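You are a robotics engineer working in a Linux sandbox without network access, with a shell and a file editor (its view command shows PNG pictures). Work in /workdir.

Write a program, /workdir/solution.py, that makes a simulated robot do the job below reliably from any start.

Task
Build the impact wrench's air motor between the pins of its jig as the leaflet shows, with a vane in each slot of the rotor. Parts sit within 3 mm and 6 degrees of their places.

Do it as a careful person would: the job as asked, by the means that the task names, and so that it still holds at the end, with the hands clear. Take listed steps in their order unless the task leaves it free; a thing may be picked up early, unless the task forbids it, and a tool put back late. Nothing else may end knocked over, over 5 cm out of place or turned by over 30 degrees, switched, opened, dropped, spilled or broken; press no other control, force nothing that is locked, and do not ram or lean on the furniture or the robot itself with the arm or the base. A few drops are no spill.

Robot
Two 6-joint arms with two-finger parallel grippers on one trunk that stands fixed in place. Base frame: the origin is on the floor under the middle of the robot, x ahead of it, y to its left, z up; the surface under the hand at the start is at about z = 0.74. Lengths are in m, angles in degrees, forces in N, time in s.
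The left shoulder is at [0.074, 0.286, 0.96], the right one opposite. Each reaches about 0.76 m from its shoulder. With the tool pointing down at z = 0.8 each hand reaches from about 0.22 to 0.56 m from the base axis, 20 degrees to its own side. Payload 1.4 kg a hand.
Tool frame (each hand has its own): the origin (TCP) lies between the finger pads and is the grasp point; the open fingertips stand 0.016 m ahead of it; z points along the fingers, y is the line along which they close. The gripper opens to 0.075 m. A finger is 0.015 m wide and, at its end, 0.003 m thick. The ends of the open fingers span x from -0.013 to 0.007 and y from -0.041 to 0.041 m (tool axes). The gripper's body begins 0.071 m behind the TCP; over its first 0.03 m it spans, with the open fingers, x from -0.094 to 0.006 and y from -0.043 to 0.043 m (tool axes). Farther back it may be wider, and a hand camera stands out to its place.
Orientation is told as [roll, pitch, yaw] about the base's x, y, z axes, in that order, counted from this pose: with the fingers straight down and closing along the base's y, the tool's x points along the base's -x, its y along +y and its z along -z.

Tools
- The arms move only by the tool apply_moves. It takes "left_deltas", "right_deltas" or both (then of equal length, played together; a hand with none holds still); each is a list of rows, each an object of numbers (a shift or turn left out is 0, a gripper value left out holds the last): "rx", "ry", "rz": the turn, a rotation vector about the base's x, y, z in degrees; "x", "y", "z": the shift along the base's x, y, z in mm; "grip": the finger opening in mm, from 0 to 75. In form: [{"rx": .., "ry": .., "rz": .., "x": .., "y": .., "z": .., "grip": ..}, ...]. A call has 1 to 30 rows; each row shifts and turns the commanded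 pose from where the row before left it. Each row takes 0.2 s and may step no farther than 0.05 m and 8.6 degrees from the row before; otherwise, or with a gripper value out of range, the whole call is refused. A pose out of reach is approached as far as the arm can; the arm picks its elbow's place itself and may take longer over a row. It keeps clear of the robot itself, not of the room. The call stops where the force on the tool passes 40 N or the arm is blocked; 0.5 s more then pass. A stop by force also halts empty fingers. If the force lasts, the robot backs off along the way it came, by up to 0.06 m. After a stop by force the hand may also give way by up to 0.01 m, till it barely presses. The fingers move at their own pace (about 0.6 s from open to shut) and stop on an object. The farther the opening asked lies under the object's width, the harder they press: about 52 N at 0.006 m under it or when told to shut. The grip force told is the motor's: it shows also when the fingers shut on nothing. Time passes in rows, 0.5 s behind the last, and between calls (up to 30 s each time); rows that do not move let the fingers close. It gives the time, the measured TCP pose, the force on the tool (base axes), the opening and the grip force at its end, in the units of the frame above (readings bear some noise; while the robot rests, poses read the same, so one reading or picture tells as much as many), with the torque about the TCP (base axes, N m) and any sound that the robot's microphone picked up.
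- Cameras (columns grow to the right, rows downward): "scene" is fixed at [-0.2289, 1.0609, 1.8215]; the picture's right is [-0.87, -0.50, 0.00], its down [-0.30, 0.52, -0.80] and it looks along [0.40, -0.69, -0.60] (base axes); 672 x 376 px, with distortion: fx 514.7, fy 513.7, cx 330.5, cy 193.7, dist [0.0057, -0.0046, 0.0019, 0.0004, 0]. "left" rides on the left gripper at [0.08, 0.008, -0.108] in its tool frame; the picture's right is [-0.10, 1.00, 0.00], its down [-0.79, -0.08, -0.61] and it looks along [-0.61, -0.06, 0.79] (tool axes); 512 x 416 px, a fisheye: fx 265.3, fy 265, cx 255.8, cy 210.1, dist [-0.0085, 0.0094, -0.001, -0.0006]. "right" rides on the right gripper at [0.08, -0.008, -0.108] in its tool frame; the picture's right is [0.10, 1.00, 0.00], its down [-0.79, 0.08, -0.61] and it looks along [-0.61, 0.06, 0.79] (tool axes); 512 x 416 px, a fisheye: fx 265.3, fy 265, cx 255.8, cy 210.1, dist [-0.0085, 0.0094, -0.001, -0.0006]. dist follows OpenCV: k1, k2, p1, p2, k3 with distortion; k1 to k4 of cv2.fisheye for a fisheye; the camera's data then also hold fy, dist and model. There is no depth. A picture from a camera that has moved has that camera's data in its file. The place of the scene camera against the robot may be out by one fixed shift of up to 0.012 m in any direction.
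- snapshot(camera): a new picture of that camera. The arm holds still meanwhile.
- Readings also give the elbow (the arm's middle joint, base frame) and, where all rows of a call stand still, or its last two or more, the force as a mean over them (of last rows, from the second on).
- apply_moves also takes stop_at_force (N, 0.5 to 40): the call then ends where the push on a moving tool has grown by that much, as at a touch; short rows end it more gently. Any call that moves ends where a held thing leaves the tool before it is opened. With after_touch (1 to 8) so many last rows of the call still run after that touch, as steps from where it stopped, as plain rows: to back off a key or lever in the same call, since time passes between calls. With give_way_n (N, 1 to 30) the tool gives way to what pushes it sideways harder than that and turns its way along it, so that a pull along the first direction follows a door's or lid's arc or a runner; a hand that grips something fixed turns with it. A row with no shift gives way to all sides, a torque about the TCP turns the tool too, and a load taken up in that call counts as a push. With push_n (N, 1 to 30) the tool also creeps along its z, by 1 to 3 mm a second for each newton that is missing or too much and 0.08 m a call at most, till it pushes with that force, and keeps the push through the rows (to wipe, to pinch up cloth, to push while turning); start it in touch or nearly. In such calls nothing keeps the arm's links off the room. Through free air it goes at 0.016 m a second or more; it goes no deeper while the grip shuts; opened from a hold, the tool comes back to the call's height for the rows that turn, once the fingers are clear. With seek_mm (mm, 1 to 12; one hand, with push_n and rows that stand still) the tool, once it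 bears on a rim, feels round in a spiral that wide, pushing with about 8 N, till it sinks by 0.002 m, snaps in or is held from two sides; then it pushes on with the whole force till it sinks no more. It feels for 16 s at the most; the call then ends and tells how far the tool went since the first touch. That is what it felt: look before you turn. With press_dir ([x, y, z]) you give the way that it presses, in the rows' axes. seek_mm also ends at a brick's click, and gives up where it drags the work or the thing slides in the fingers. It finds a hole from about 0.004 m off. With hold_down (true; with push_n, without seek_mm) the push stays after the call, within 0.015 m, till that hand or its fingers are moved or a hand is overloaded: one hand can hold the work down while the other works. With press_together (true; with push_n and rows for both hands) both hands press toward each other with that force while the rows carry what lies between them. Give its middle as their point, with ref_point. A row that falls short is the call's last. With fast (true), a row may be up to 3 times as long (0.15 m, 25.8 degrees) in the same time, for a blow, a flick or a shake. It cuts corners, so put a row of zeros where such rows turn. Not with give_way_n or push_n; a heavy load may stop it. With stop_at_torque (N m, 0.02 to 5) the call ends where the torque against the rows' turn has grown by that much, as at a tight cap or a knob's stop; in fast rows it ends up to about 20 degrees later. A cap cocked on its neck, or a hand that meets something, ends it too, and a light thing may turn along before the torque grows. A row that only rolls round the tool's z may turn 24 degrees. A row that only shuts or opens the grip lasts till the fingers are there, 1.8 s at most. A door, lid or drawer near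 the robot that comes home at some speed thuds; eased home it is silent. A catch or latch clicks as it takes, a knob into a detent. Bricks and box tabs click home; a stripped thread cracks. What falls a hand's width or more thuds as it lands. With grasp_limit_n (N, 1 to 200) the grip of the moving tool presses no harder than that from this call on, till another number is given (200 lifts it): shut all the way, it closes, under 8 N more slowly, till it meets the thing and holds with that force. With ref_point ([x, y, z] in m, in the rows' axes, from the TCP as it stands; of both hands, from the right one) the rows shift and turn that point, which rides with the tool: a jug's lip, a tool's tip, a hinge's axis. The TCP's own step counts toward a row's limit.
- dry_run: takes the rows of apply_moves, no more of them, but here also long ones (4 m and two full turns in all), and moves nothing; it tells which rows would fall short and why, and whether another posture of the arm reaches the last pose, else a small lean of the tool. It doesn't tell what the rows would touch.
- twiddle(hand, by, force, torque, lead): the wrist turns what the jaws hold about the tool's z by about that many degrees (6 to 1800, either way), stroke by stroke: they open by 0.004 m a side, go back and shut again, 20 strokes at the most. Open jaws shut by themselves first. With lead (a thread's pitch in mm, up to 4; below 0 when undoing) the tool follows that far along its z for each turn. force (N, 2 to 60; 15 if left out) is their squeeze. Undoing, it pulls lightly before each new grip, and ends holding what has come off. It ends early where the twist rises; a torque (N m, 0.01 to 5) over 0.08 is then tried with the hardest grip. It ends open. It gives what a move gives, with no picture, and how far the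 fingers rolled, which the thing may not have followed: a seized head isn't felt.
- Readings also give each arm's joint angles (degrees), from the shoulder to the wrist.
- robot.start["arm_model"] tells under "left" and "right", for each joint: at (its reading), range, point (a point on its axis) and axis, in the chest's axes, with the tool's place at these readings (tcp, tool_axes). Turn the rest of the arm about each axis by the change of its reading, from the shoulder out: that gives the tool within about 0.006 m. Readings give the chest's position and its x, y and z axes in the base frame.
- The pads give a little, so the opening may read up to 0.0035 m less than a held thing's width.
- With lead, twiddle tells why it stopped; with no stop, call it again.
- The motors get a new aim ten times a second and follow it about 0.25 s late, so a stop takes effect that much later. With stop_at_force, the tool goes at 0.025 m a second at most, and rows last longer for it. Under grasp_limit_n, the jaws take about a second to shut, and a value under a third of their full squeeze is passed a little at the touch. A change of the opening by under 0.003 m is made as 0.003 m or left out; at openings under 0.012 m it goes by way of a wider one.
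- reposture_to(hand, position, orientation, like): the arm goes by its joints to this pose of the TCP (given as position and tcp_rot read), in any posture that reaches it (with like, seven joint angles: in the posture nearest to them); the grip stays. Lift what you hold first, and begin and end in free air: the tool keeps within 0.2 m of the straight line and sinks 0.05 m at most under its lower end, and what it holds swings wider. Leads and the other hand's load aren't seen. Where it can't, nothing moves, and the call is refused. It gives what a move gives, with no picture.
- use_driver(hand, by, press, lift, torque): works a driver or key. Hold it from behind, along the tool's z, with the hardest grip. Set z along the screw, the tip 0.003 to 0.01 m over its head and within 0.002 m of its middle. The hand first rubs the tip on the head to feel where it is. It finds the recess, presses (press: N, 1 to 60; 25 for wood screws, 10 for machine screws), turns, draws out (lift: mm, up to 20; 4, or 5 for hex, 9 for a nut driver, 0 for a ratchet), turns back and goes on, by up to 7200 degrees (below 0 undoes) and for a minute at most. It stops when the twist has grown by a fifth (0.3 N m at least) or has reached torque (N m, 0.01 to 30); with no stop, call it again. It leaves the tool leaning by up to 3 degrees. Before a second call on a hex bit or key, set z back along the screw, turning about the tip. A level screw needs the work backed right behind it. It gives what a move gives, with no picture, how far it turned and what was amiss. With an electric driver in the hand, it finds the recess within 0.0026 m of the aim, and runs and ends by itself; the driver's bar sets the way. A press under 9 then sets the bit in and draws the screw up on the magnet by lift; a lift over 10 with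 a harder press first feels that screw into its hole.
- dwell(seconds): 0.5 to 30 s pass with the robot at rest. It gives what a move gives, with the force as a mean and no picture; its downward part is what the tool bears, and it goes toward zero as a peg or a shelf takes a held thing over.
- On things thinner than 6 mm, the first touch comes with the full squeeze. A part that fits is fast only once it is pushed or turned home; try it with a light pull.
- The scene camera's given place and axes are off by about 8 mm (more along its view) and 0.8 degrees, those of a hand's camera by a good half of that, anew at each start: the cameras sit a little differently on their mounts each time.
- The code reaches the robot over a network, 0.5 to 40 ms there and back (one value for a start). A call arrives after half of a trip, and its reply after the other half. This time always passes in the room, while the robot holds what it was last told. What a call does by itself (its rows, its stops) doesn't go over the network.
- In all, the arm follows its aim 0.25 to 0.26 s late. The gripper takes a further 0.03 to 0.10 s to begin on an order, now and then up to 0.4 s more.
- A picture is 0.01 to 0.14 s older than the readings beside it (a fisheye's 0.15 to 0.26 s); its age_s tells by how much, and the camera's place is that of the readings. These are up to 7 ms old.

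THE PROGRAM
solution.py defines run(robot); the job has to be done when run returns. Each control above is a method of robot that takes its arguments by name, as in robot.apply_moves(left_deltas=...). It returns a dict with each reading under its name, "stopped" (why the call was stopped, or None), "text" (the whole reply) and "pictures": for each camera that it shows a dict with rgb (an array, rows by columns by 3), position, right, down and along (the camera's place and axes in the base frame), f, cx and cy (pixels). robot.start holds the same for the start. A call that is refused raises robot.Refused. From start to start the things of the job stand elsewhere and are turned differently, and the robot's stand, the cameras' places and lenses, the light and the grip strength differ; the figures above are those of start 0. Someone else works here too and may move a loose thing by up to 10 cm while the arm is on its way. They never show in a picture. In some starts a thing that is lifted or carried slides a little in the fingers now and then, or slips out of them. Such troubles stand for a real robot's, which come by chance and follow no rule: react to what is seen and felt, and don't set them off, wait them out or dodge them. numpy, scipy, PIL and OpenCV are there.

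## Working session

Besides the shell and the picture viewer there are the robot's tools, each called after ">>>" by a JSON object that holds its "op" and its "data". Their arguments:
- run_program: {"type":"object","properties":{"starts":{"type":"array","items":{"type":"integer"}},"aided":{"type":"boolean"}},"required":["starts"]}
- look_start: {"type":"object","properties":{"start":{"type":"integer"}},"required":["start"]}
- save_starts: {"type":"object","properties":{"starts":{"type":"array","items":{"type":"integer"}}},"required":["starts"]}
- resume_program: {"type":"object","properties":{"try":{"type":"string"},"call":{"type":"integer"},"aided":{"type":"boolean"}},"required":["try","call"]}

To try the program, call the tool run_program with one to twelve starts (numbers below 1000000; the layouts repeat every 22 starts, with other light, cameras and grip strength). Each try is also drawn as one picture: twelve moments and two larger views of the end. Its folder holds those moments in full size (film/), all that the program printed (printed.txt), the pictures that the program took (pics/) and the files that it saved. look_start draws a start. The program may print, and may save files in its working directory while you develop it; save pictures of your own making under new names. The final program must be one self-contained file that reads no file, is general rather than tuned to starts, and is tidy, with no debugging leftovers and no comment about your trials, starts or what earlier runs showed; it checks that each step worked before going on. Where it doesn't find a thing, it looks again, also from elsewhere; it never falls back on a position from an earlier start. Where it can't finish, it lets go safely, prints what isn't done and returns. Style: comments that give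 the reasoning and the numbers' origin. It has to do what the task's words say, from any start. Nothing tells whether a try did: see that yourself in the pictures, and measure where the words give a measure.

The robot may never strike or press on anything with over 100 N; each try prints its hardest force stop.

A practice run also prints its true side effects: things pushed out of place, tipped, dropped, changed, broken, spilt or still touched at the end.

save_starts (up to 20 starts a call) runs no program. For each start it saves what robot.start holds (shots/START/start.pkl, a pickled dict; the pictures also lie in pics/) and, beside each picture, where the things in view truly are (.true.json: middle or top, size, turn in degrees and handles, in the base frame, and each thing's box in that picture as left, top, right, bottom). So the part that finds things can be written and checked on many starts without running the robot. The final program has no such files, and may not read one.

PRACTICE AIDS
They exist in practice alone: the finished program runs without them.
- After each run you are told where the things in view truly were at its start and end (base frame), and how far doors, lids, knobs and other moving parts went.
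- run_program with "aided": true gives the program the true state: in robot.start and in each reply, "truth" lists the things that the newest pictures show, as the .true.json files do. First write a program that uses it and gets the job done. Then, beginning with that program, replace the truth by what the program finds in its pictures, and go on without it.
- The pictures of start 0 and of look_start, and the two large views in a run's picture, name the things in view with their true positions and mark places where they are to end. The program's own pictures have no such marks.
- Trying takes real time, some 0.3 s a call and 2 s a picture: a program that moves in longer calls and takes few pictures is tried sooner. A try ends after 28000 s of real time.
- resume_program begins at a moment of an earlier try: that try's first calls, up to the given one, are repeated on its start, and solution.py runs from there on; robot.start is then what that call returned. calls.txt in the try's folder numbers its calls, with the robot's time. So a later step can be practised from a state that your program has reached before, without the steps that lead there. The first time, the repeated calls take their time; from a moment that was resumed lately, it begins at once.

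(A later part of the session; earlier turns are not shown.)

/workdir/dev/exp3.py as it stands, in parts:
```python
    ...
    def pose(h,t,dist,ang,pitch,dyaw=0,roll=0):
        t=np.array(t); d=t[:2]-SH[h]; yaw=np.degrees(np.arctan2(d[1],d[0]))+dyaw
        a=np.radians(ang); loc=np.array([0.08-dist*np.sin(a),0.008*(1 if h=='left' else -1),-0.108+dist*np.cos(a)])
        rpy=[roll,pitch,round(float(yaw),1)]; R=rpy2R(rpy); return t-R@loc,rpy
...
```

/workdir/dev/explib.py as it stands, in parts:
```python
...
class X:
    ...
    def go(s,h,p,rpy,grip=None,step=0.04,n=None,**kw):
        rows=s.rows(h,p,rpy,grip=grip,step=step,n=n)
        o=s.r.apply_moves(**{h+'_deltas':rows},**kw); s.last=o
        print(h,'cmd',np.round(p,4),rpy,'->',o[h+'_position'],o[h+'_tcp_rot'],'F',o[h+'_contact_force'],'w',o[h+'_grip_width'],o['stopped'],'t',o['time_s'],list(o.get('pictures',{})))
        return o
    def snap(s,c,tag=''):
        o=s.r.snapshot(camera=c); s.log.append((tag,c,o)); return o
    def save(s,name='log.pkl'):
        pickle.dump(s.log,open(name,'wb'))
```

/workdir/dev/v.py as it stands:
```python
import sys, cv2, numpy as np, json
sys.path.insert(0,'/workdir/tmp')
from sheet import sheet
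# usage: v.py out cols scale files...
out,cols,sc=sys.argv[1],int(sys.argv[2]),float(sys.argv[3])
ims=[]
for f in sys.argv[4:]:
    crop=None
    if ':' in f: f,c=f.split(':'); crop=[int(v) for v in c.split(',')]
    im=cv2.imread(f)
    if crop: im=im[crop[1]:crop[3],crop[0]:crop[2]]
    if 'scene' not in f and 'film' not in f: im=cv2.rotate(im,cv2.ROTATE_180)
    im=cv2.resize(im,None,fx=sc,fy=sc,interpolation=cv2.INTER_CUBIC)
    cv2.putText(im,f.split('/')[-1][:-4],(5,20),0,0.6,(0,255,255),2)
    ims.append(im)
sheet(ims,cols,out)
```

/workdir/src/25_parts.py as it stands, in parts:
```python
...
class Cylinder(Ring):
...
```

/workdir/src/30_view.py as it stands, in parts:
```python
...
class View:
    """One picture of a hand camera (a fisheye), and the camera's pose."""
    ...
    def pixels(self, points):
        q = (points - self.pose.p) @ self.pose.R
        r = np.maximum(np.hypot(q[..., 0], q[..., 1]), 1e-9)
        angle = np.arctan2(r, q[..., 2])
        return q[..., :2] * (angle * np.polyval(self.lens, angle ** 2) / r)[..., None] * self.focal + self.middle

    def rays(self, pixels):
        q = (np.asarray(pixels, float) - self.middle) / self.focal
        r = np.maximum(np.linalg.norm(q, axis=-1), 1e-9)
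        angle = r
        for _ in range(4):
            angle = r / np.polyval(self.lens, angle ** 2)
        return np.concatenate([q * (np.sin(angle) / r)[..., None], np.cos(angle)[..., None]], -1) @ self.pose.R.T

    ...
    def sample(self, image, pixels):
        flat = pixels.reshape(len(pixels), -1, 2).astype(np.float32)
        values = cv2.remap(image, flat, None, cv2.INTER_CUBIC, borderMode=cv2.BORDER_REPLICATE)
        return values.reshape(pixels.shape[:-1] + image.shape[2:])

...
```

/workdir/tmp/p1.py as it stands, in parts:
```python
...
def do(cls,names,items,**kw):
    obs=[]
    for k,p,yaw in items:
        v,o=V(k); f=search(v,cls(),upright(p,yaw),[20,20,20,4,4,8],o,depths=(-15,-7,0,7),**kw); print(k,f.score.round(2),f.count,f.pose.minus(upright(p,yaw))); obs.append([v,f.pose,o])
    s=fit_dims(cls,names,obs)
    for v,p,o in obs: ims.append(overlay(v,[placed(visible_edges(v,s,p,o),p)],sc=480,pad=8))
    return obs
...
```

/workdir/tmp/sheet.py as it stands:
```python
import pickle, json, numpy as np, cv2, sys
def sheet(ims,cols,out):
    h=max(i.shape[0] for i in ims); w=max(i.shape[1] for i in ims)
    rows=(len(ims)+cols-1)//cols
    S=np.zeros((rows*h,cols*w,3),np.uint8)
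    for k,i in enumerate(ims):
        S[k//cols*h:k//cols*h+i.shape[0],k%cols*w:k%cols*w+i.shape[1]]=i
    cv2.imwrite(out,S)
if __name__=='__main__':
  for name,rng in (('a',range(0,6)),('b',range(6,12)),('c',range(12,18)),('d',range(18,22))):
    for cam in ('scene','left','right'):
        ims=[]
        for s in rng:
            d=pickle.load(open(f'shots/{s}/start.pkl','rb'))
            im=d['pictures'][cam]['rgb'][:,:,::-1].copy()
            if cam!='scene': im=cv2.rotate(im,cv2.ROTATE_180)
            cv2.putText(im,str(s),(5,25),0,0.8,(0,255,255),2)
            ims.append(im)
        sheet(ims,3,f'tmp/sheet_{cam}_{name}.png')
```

View /workdir/tmp/a.png

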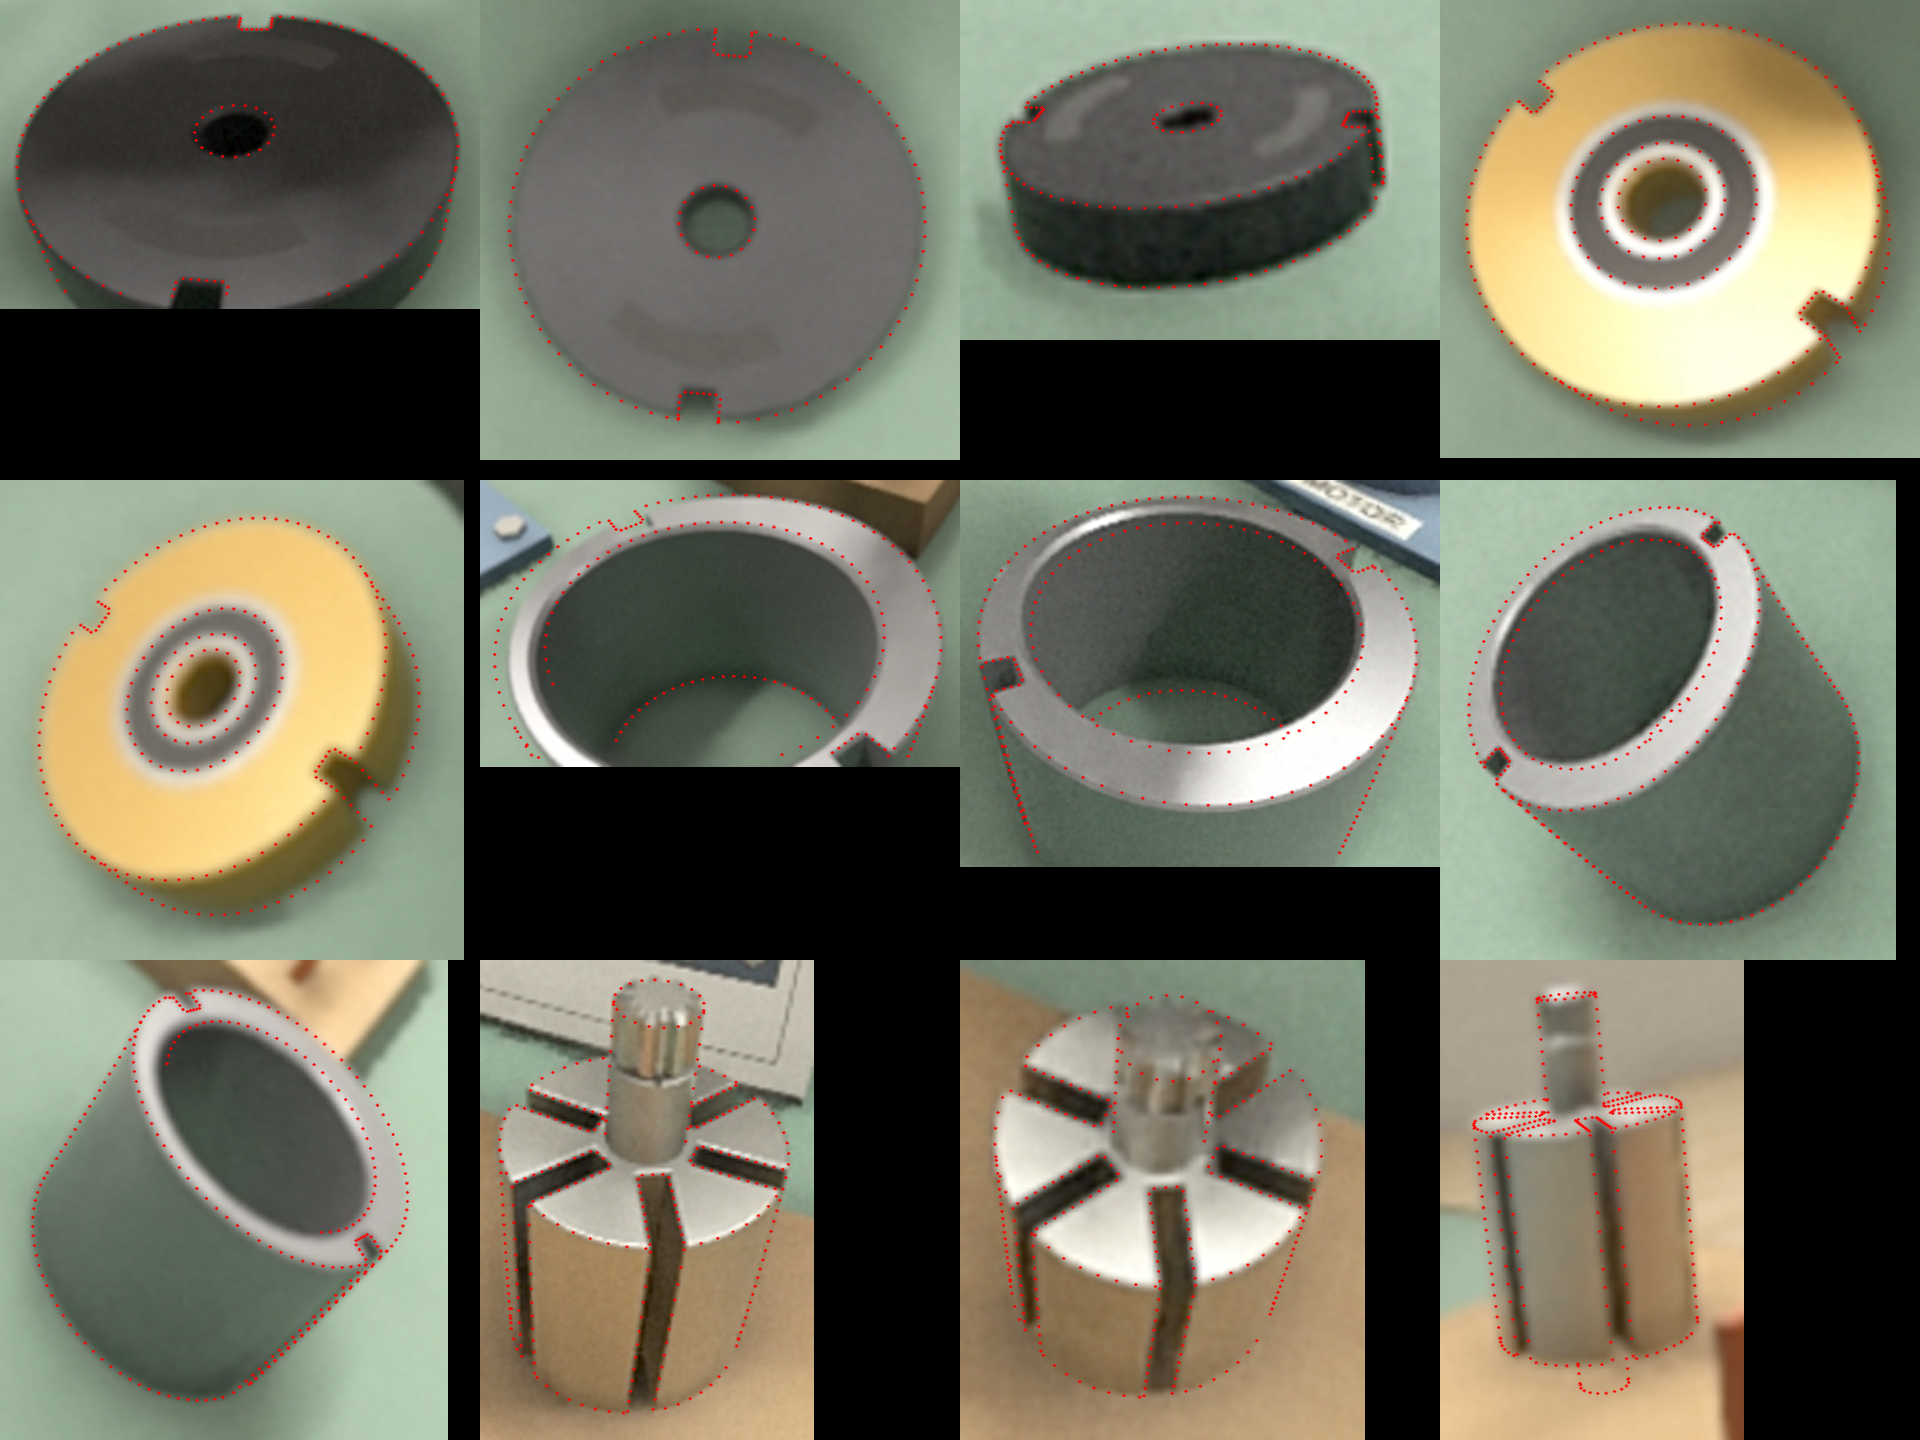

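```bash
cd /workdir
cat > tmp/p2.py <<'E'
exec(open('/workdir/tmp/p1.py').read().split("do(BlackPlate")[0])
Cylinder.BORE=20.5
for sg in (1,-1):
    Cylinder.BORE_Y=2*sg
    do(Cylinder,'HEIGHT BORE BORE_X BORE_Y NOTCH_R NOTCH_HALF'.split(),[(3,[384,-29,740],-17),(8,[384,-29,740],-17),(12,[384,-29,740],-17),(1,[384,-29,740],-17)])
sheet(ims,4,'tmp/a.png')
E
python3 tmp/p2.py
cat > dev/exp4.py <<'E'
def run(robot):
    x=X(robot)
    x.go('left',[0.25,0.42,1.0],[0,0,20])
    for p,rpy in (([0.55,-0.05,0.98],[0,-35,15]),([0.62,-0.09,0.99],[0,-45,10]),([0.625,-0.02,0.98],[0,-45,25]),([0.58,-0.04,0.88],[0,-45,30]),([0.585,0.06,0.88],[0,-48,40]),([0.585,0.0,0.87],[0,-45,30]),([0.57,0.14,0.87],[0,-50,40]),([0.55,-0.05,0.98],[0,-35,15])):
        x.go('right',p,rpy); robot.dwell(seconds=.5); x.snap('right')
    x.save()
E
cat dev/explib.py dev/kin.py dev/exp4.py > solution.py
```

```text
{'left': (array([-4.25, -0.21, 10.87,  0.33,  0.31, -0.26]), np.float64(0.8807270970132723)), 'right': (array([ 0.89,  3.03, -2.25, -0.22,  0.18,  0.05]), np.float64(0.9319123584142145))}
3 0.53 153 [ 0.7  -4.14 -0.6  -2.33 -0.12  0.2 ]
8 0.59 206 [-0.86 12.04  3.    2.86 -1.46  0.8 ]
12 0.72 239 [ 0.74  7.14  2.69  2.   -2.33  0.3 ]
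1 0.75 257 [-0.07 -3.21  2.3  -2.08  0.61  0.39]
Cylinder {'HEIGHT': 39.91, 'BORE': 21.01, 'BORE_X': -0.05, 'BORE_Y': 2.96, 'NOTCH_R': 23.12, 'NOTCH_HALF': 2.37} med 0.2
3 0.5 146 [ 0.51 -4.46 -0.62 -2.46  0.83 -0.42]
8 0.57 220 [-0.9  12.04  2.98  2.85 -1.42  0.97]
12 0.64 240 [ 0.78  7.21  2.65  2.12 -2.43  0.23]
1 0.68 257 [-0.08 -3.12  2.52 -2.27  0.68  0.35]
Cylinder {'HEIGHT': 40.09, 'BORE': 20.62, 'BORE_X': 0.06, 'BORE_Y': -1.98, 'NOTCH_R': 23.06, 'NOTCH_HALF': 2.3} med 0.194
```

>>> {"op": "run_program", "data": {"starts": [0]}}

```text
start 0: the program ran to its end; ended at 22 s after 25 calls; force stops 0; side effects: none; picture: runs/007_start0/film.png
truly, at the start (base frame, m): black end plate middle [0.399, 0.132, 0.746], turned -38.0 degrees; motor cylinder middle [0.384, -0.029, 0.76], turned -17.0 degrees; slotted rotor middle [0.511, -0.147, 0.783], turned -91.0 degrees; bronze end plate middle [0.528, 0.141, 0.746], turned -145.0 degrees; fibre vane middle [0.401, -0.111, 0.764], turned -91.0 degrees; fibre vane middle [0.446, -0.111, 0.764], turned -91.0 degrees; fibre vane middle [0.4, -0.146, 0.764], turned -91.0 degrees; fibre vane middle [0.445, -0.146, 0.764], turned -91.0 degrees; fibre vane middle [0.4, -0.181, 0.764], turned -91.0 degrees; fibre vane middle [0.445, -0.181, 0.764], turned -91.0 degrees; chisel grease pot middle [0.346, -0.337, 0.76], turned -90.0 degrees; spare motor brush middle [0.421, -0.377, 0.754], turned -90.0 degrees; vane rack middle [0.463, -0.147, 0.749], turned -91.0 degrees; red pot lid middle [0.348, -0.428, 0.745], turned 90.0 degrees; spare motor brush middle [0.421, -0.437, 0.754], turned -90.0 degrees; care kit tray middle [0.181, -0.432, 0.752], turned -90.0 degrees
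truly, at the end (base frame, m): black end plate middle [0.399, 0.132, 0.746], turned -38.0 degrees; motor cylinder middle [0.384, -0.029, 0.76], turned -17.0 degrees; slotted rotor middle [0.511, -0.147, 0.783], turned -91.0 degrees; bronze end plate middle [0.528, 0.141, 0.746], turned -145.0 degrees; fibre vane middle [0.401, -0.111, 0.764], turned -91.0 degrees; fibre vane middle [0.4, -0.146, 0.764], turned -91.0 degrees; fibre vane middle [0.445, -0.146, 0.764], turned -91.0 degrees; fibre vane middle [0.4, -0.181, 0.764], turned -91.0 degrees; fibre vane middle [0.445, -0.181, 0.764], turned -91.0 degrees; air motor leaflet middle [0.686, 0.053, 0.873], turned -88.0 degrees; vane rack middle [0.463, -0.147, 0.749], turned -91.0 degrees; steel planet gear middle [0.366, 0.406, 0.746], turned -90.0 degrees; steel planet gear middle [0.366, 0.458, 0.746], turned -90.0 degrees; steel planet gear middle [0.366, 0.354, 0.746], turned -90.0 degrees; steel planet gear middle [0.366, 0.51, 0.746], turned -90.0 degrees; small ball bearing middle [0.421, 0.405, 0.744], turned -90.0 degrees
left cmd [0.25 0.42 1.  ] [0, 0, 20] -> [0.2481, 0.4193, 0.9992] [0.3, 0.0, 19.9] F [-1.0, -0.5, -0.6] w 0.075 None t 2.5 []
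right cmd [ 0.55 -0.05  0.98] [0, -35, 15] -> [0.5498, -0.0492, 0.9804] [0.3, -35.3, 14.8] F [7.3, 3.3, 1.7] w 0.075 None t 4.7 []
right cmd [ 0.62 -0.09  0.99] [0, -45, 10] -> [0.6192, -0.0894, 0.9904] [0.3, -44.9, 9.6] F [-8.6, -4.1, -2.9] w 0.075 None t 6.9 []
right cmd [ 0.625 -0.02   0.98 ] [0, -45, 25] -> [0.6266, -0.0284, 0.9894] [0.1, -47.0, 22.7] F [-6.0, -3.6, 0.1] w 0.075 None t 8.9 []
right cmd [ 0.58 -0.04  0.88] [0, -45, 30] -> [0.5771, -0.0506, 0.8773] [0.2, -44.3, 27.9] F [6.2, 3.1, -1.1] w 0.075 None t 11.2 []
right cmd [0.585 0.06  0.88 ] [0, -48, 40] -> [0.5835, 0.0501, 0.8833] [-0.1, -48.4, 37.8] F [-7.2, -5.1, 0.1] w 0.075 None t 13.4 []
right cmd [0.585 0.    0.87 ] [0, -45, 30] -> [0.5824, -0.0091, 0.8697] [0.2, -45.1, 28.2] F [8.3, 4.3, -1.0] w 0.075 None t 15.5 []
right cmd [0.57 0.14 0.87] [0, -50, 40] -> [0.5666, 0.1307, 0.8719] [0.2, -50.2, 38.2] F [4.8, 3.8, -0.1] w 0.075 None t 18.0 []
right cmd [ 0.55 -0.05  0.98] [0, -35, 15] -> [0.5478, -0.0595, 0.9783] [-0.4, -35.1, 13.7] F [-5.3, -3.2, -2.7] w 0.075 None t 20.8 []
```

```bash
cd /workdir; python3 dev/v.py tmp/a.png 4 1.0 $(ls runs/007_start0/pics/*right.png | tail -n +2)
```

```text
(no output)
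```

View /workdir/tmp/a.png

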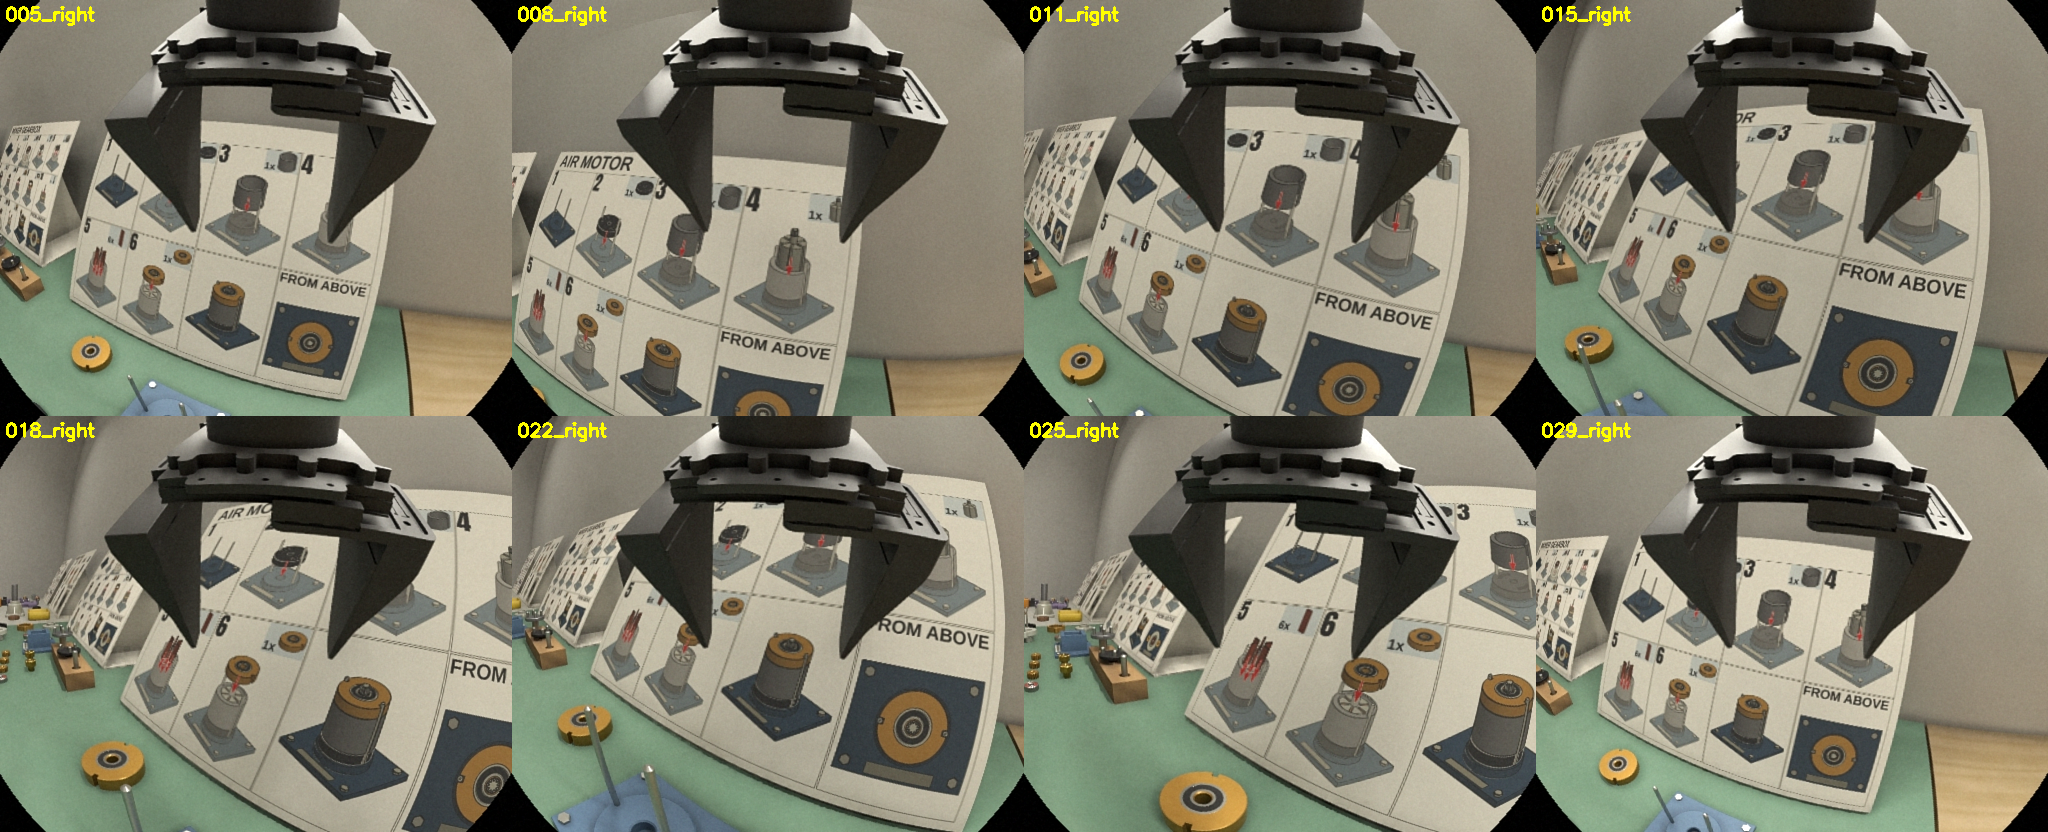

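```bash
cd /workdir; cat > tmp/l1.py <<'E'
exec(open('/workdir/dev/common.py').read())
log=pickle.load(open('runs/007_start0/log.pkl','rb'))
up=np.array([np.sin(np.radians(27)),0,np.cos(np.radians(27))]); n=np.cross(-EY,up); O=np.array([686,53,873.])
ims=[]
for k,uv in ((2,(1283-1024,188)),(3,(1810-1536,168)),(1,(792-512,262)),(2,(1398-1024,222)),(6,(1352-1024,710-416)),(4,(231,708-416)),(6,(1252-1024,672-416)),(5,(786-512,662-416))):
    v=View(log[k][2]['pictures']['right']); r=v.rays(np.array([511-uv[0],415-uv[1]],float)); c=v.pose.p+r*((O-v.pose.p)@n)/(r@n)
    g=np.linspace(-30,30,500); P=c-g[None,:,None]*EY-g[:,None,None]*up
    im=v.sample(v.rgb,v.pixels(P)); lo,hi=np.percentile(im,[1,99]); ims.append(np.clip((im-lo)/(hi-lo),0,1)[:,:,::-1]**.8*255)
sheet([i.astype(np.uint8) for i in ims],4,'tmp/a.png')
E
python3 tmp/l1.py
```

```text
(no output)
```

View /workdir/tmp/a.png

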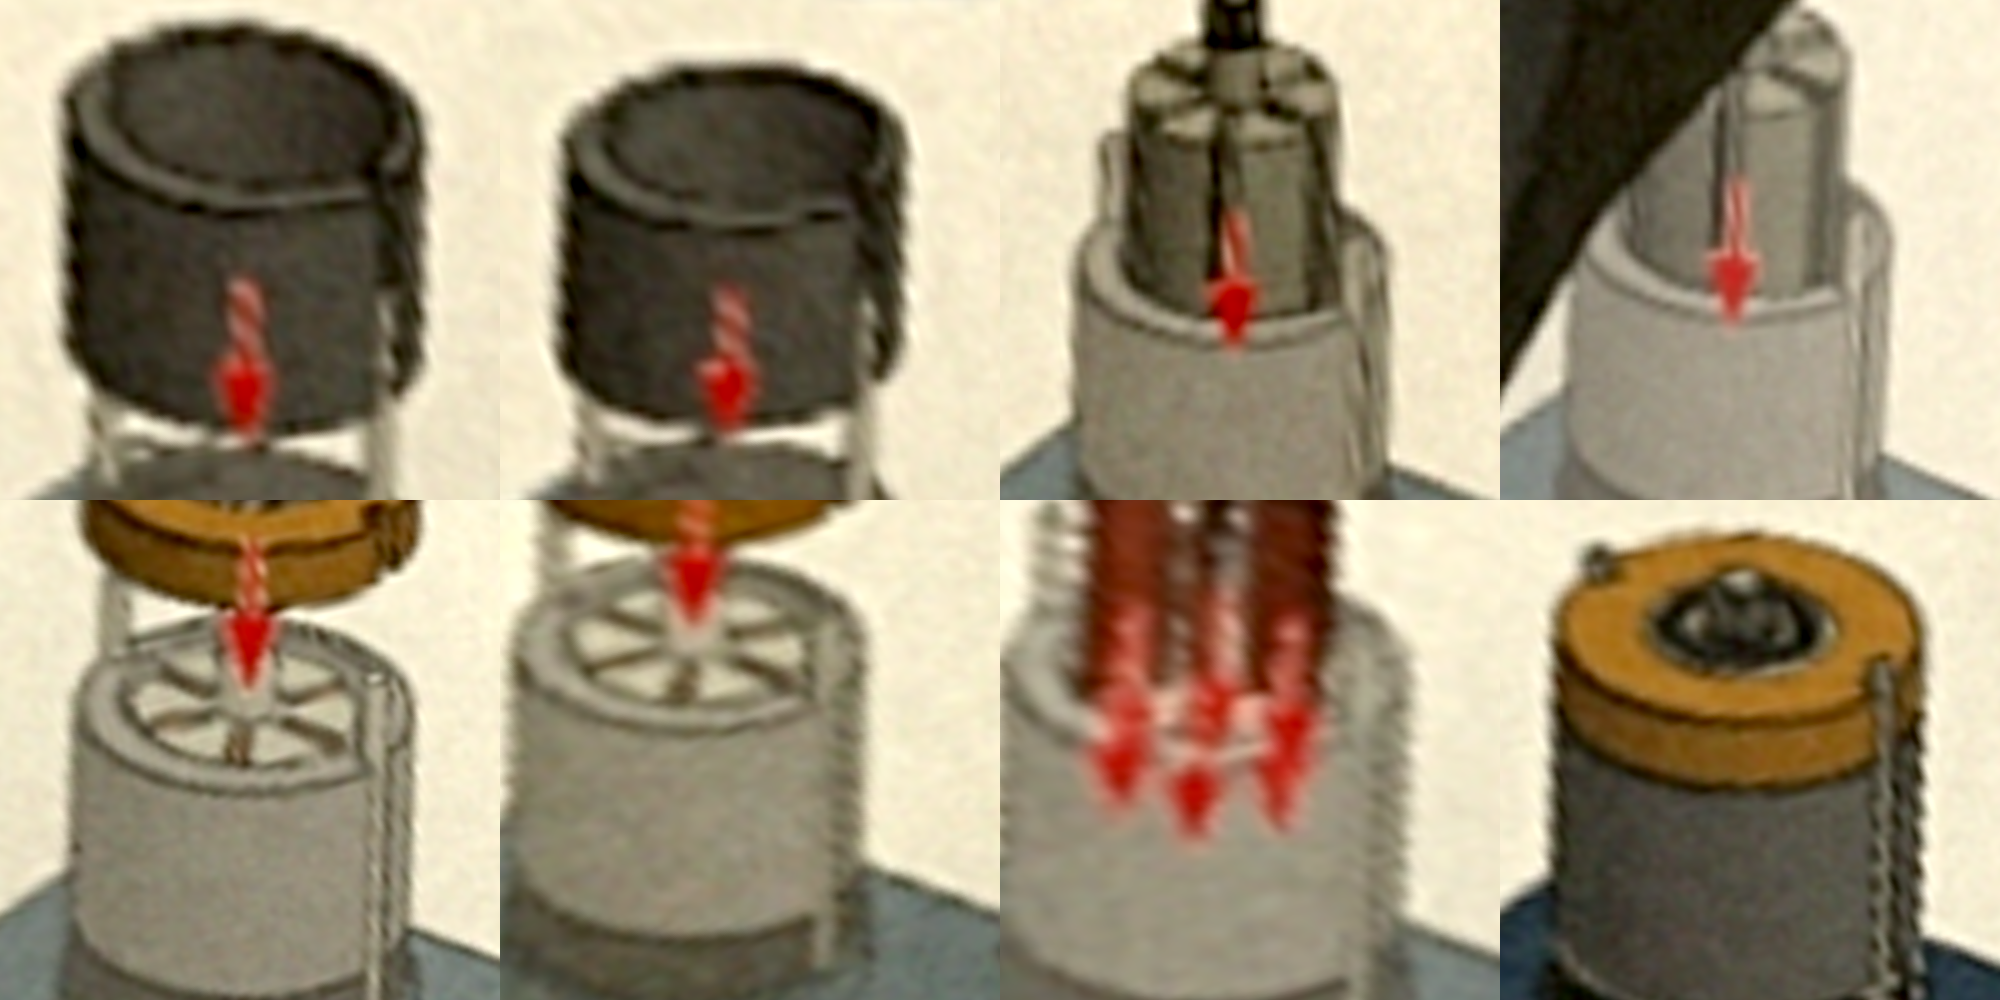

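```bash
cd /workdir && ls && wc -l src/* dev/*
```

```text
dev
pics
runs
shots
solution.py
src
start0
tmp
   76 src/10_geom.py
   99 src/20_shapes.py
  172 src/25_parts.py
  159 src/30_view.py
   52 dev/common.py
   24 dev/exp1.py
   35 dev/exp2.py
   30 dev/exp3.py
    6 dev/exp4.py
   29 dev/explib.py
   32 dev/kin.py
   16 dev/v.py
   18 dev/zoom.py
  748 total
```

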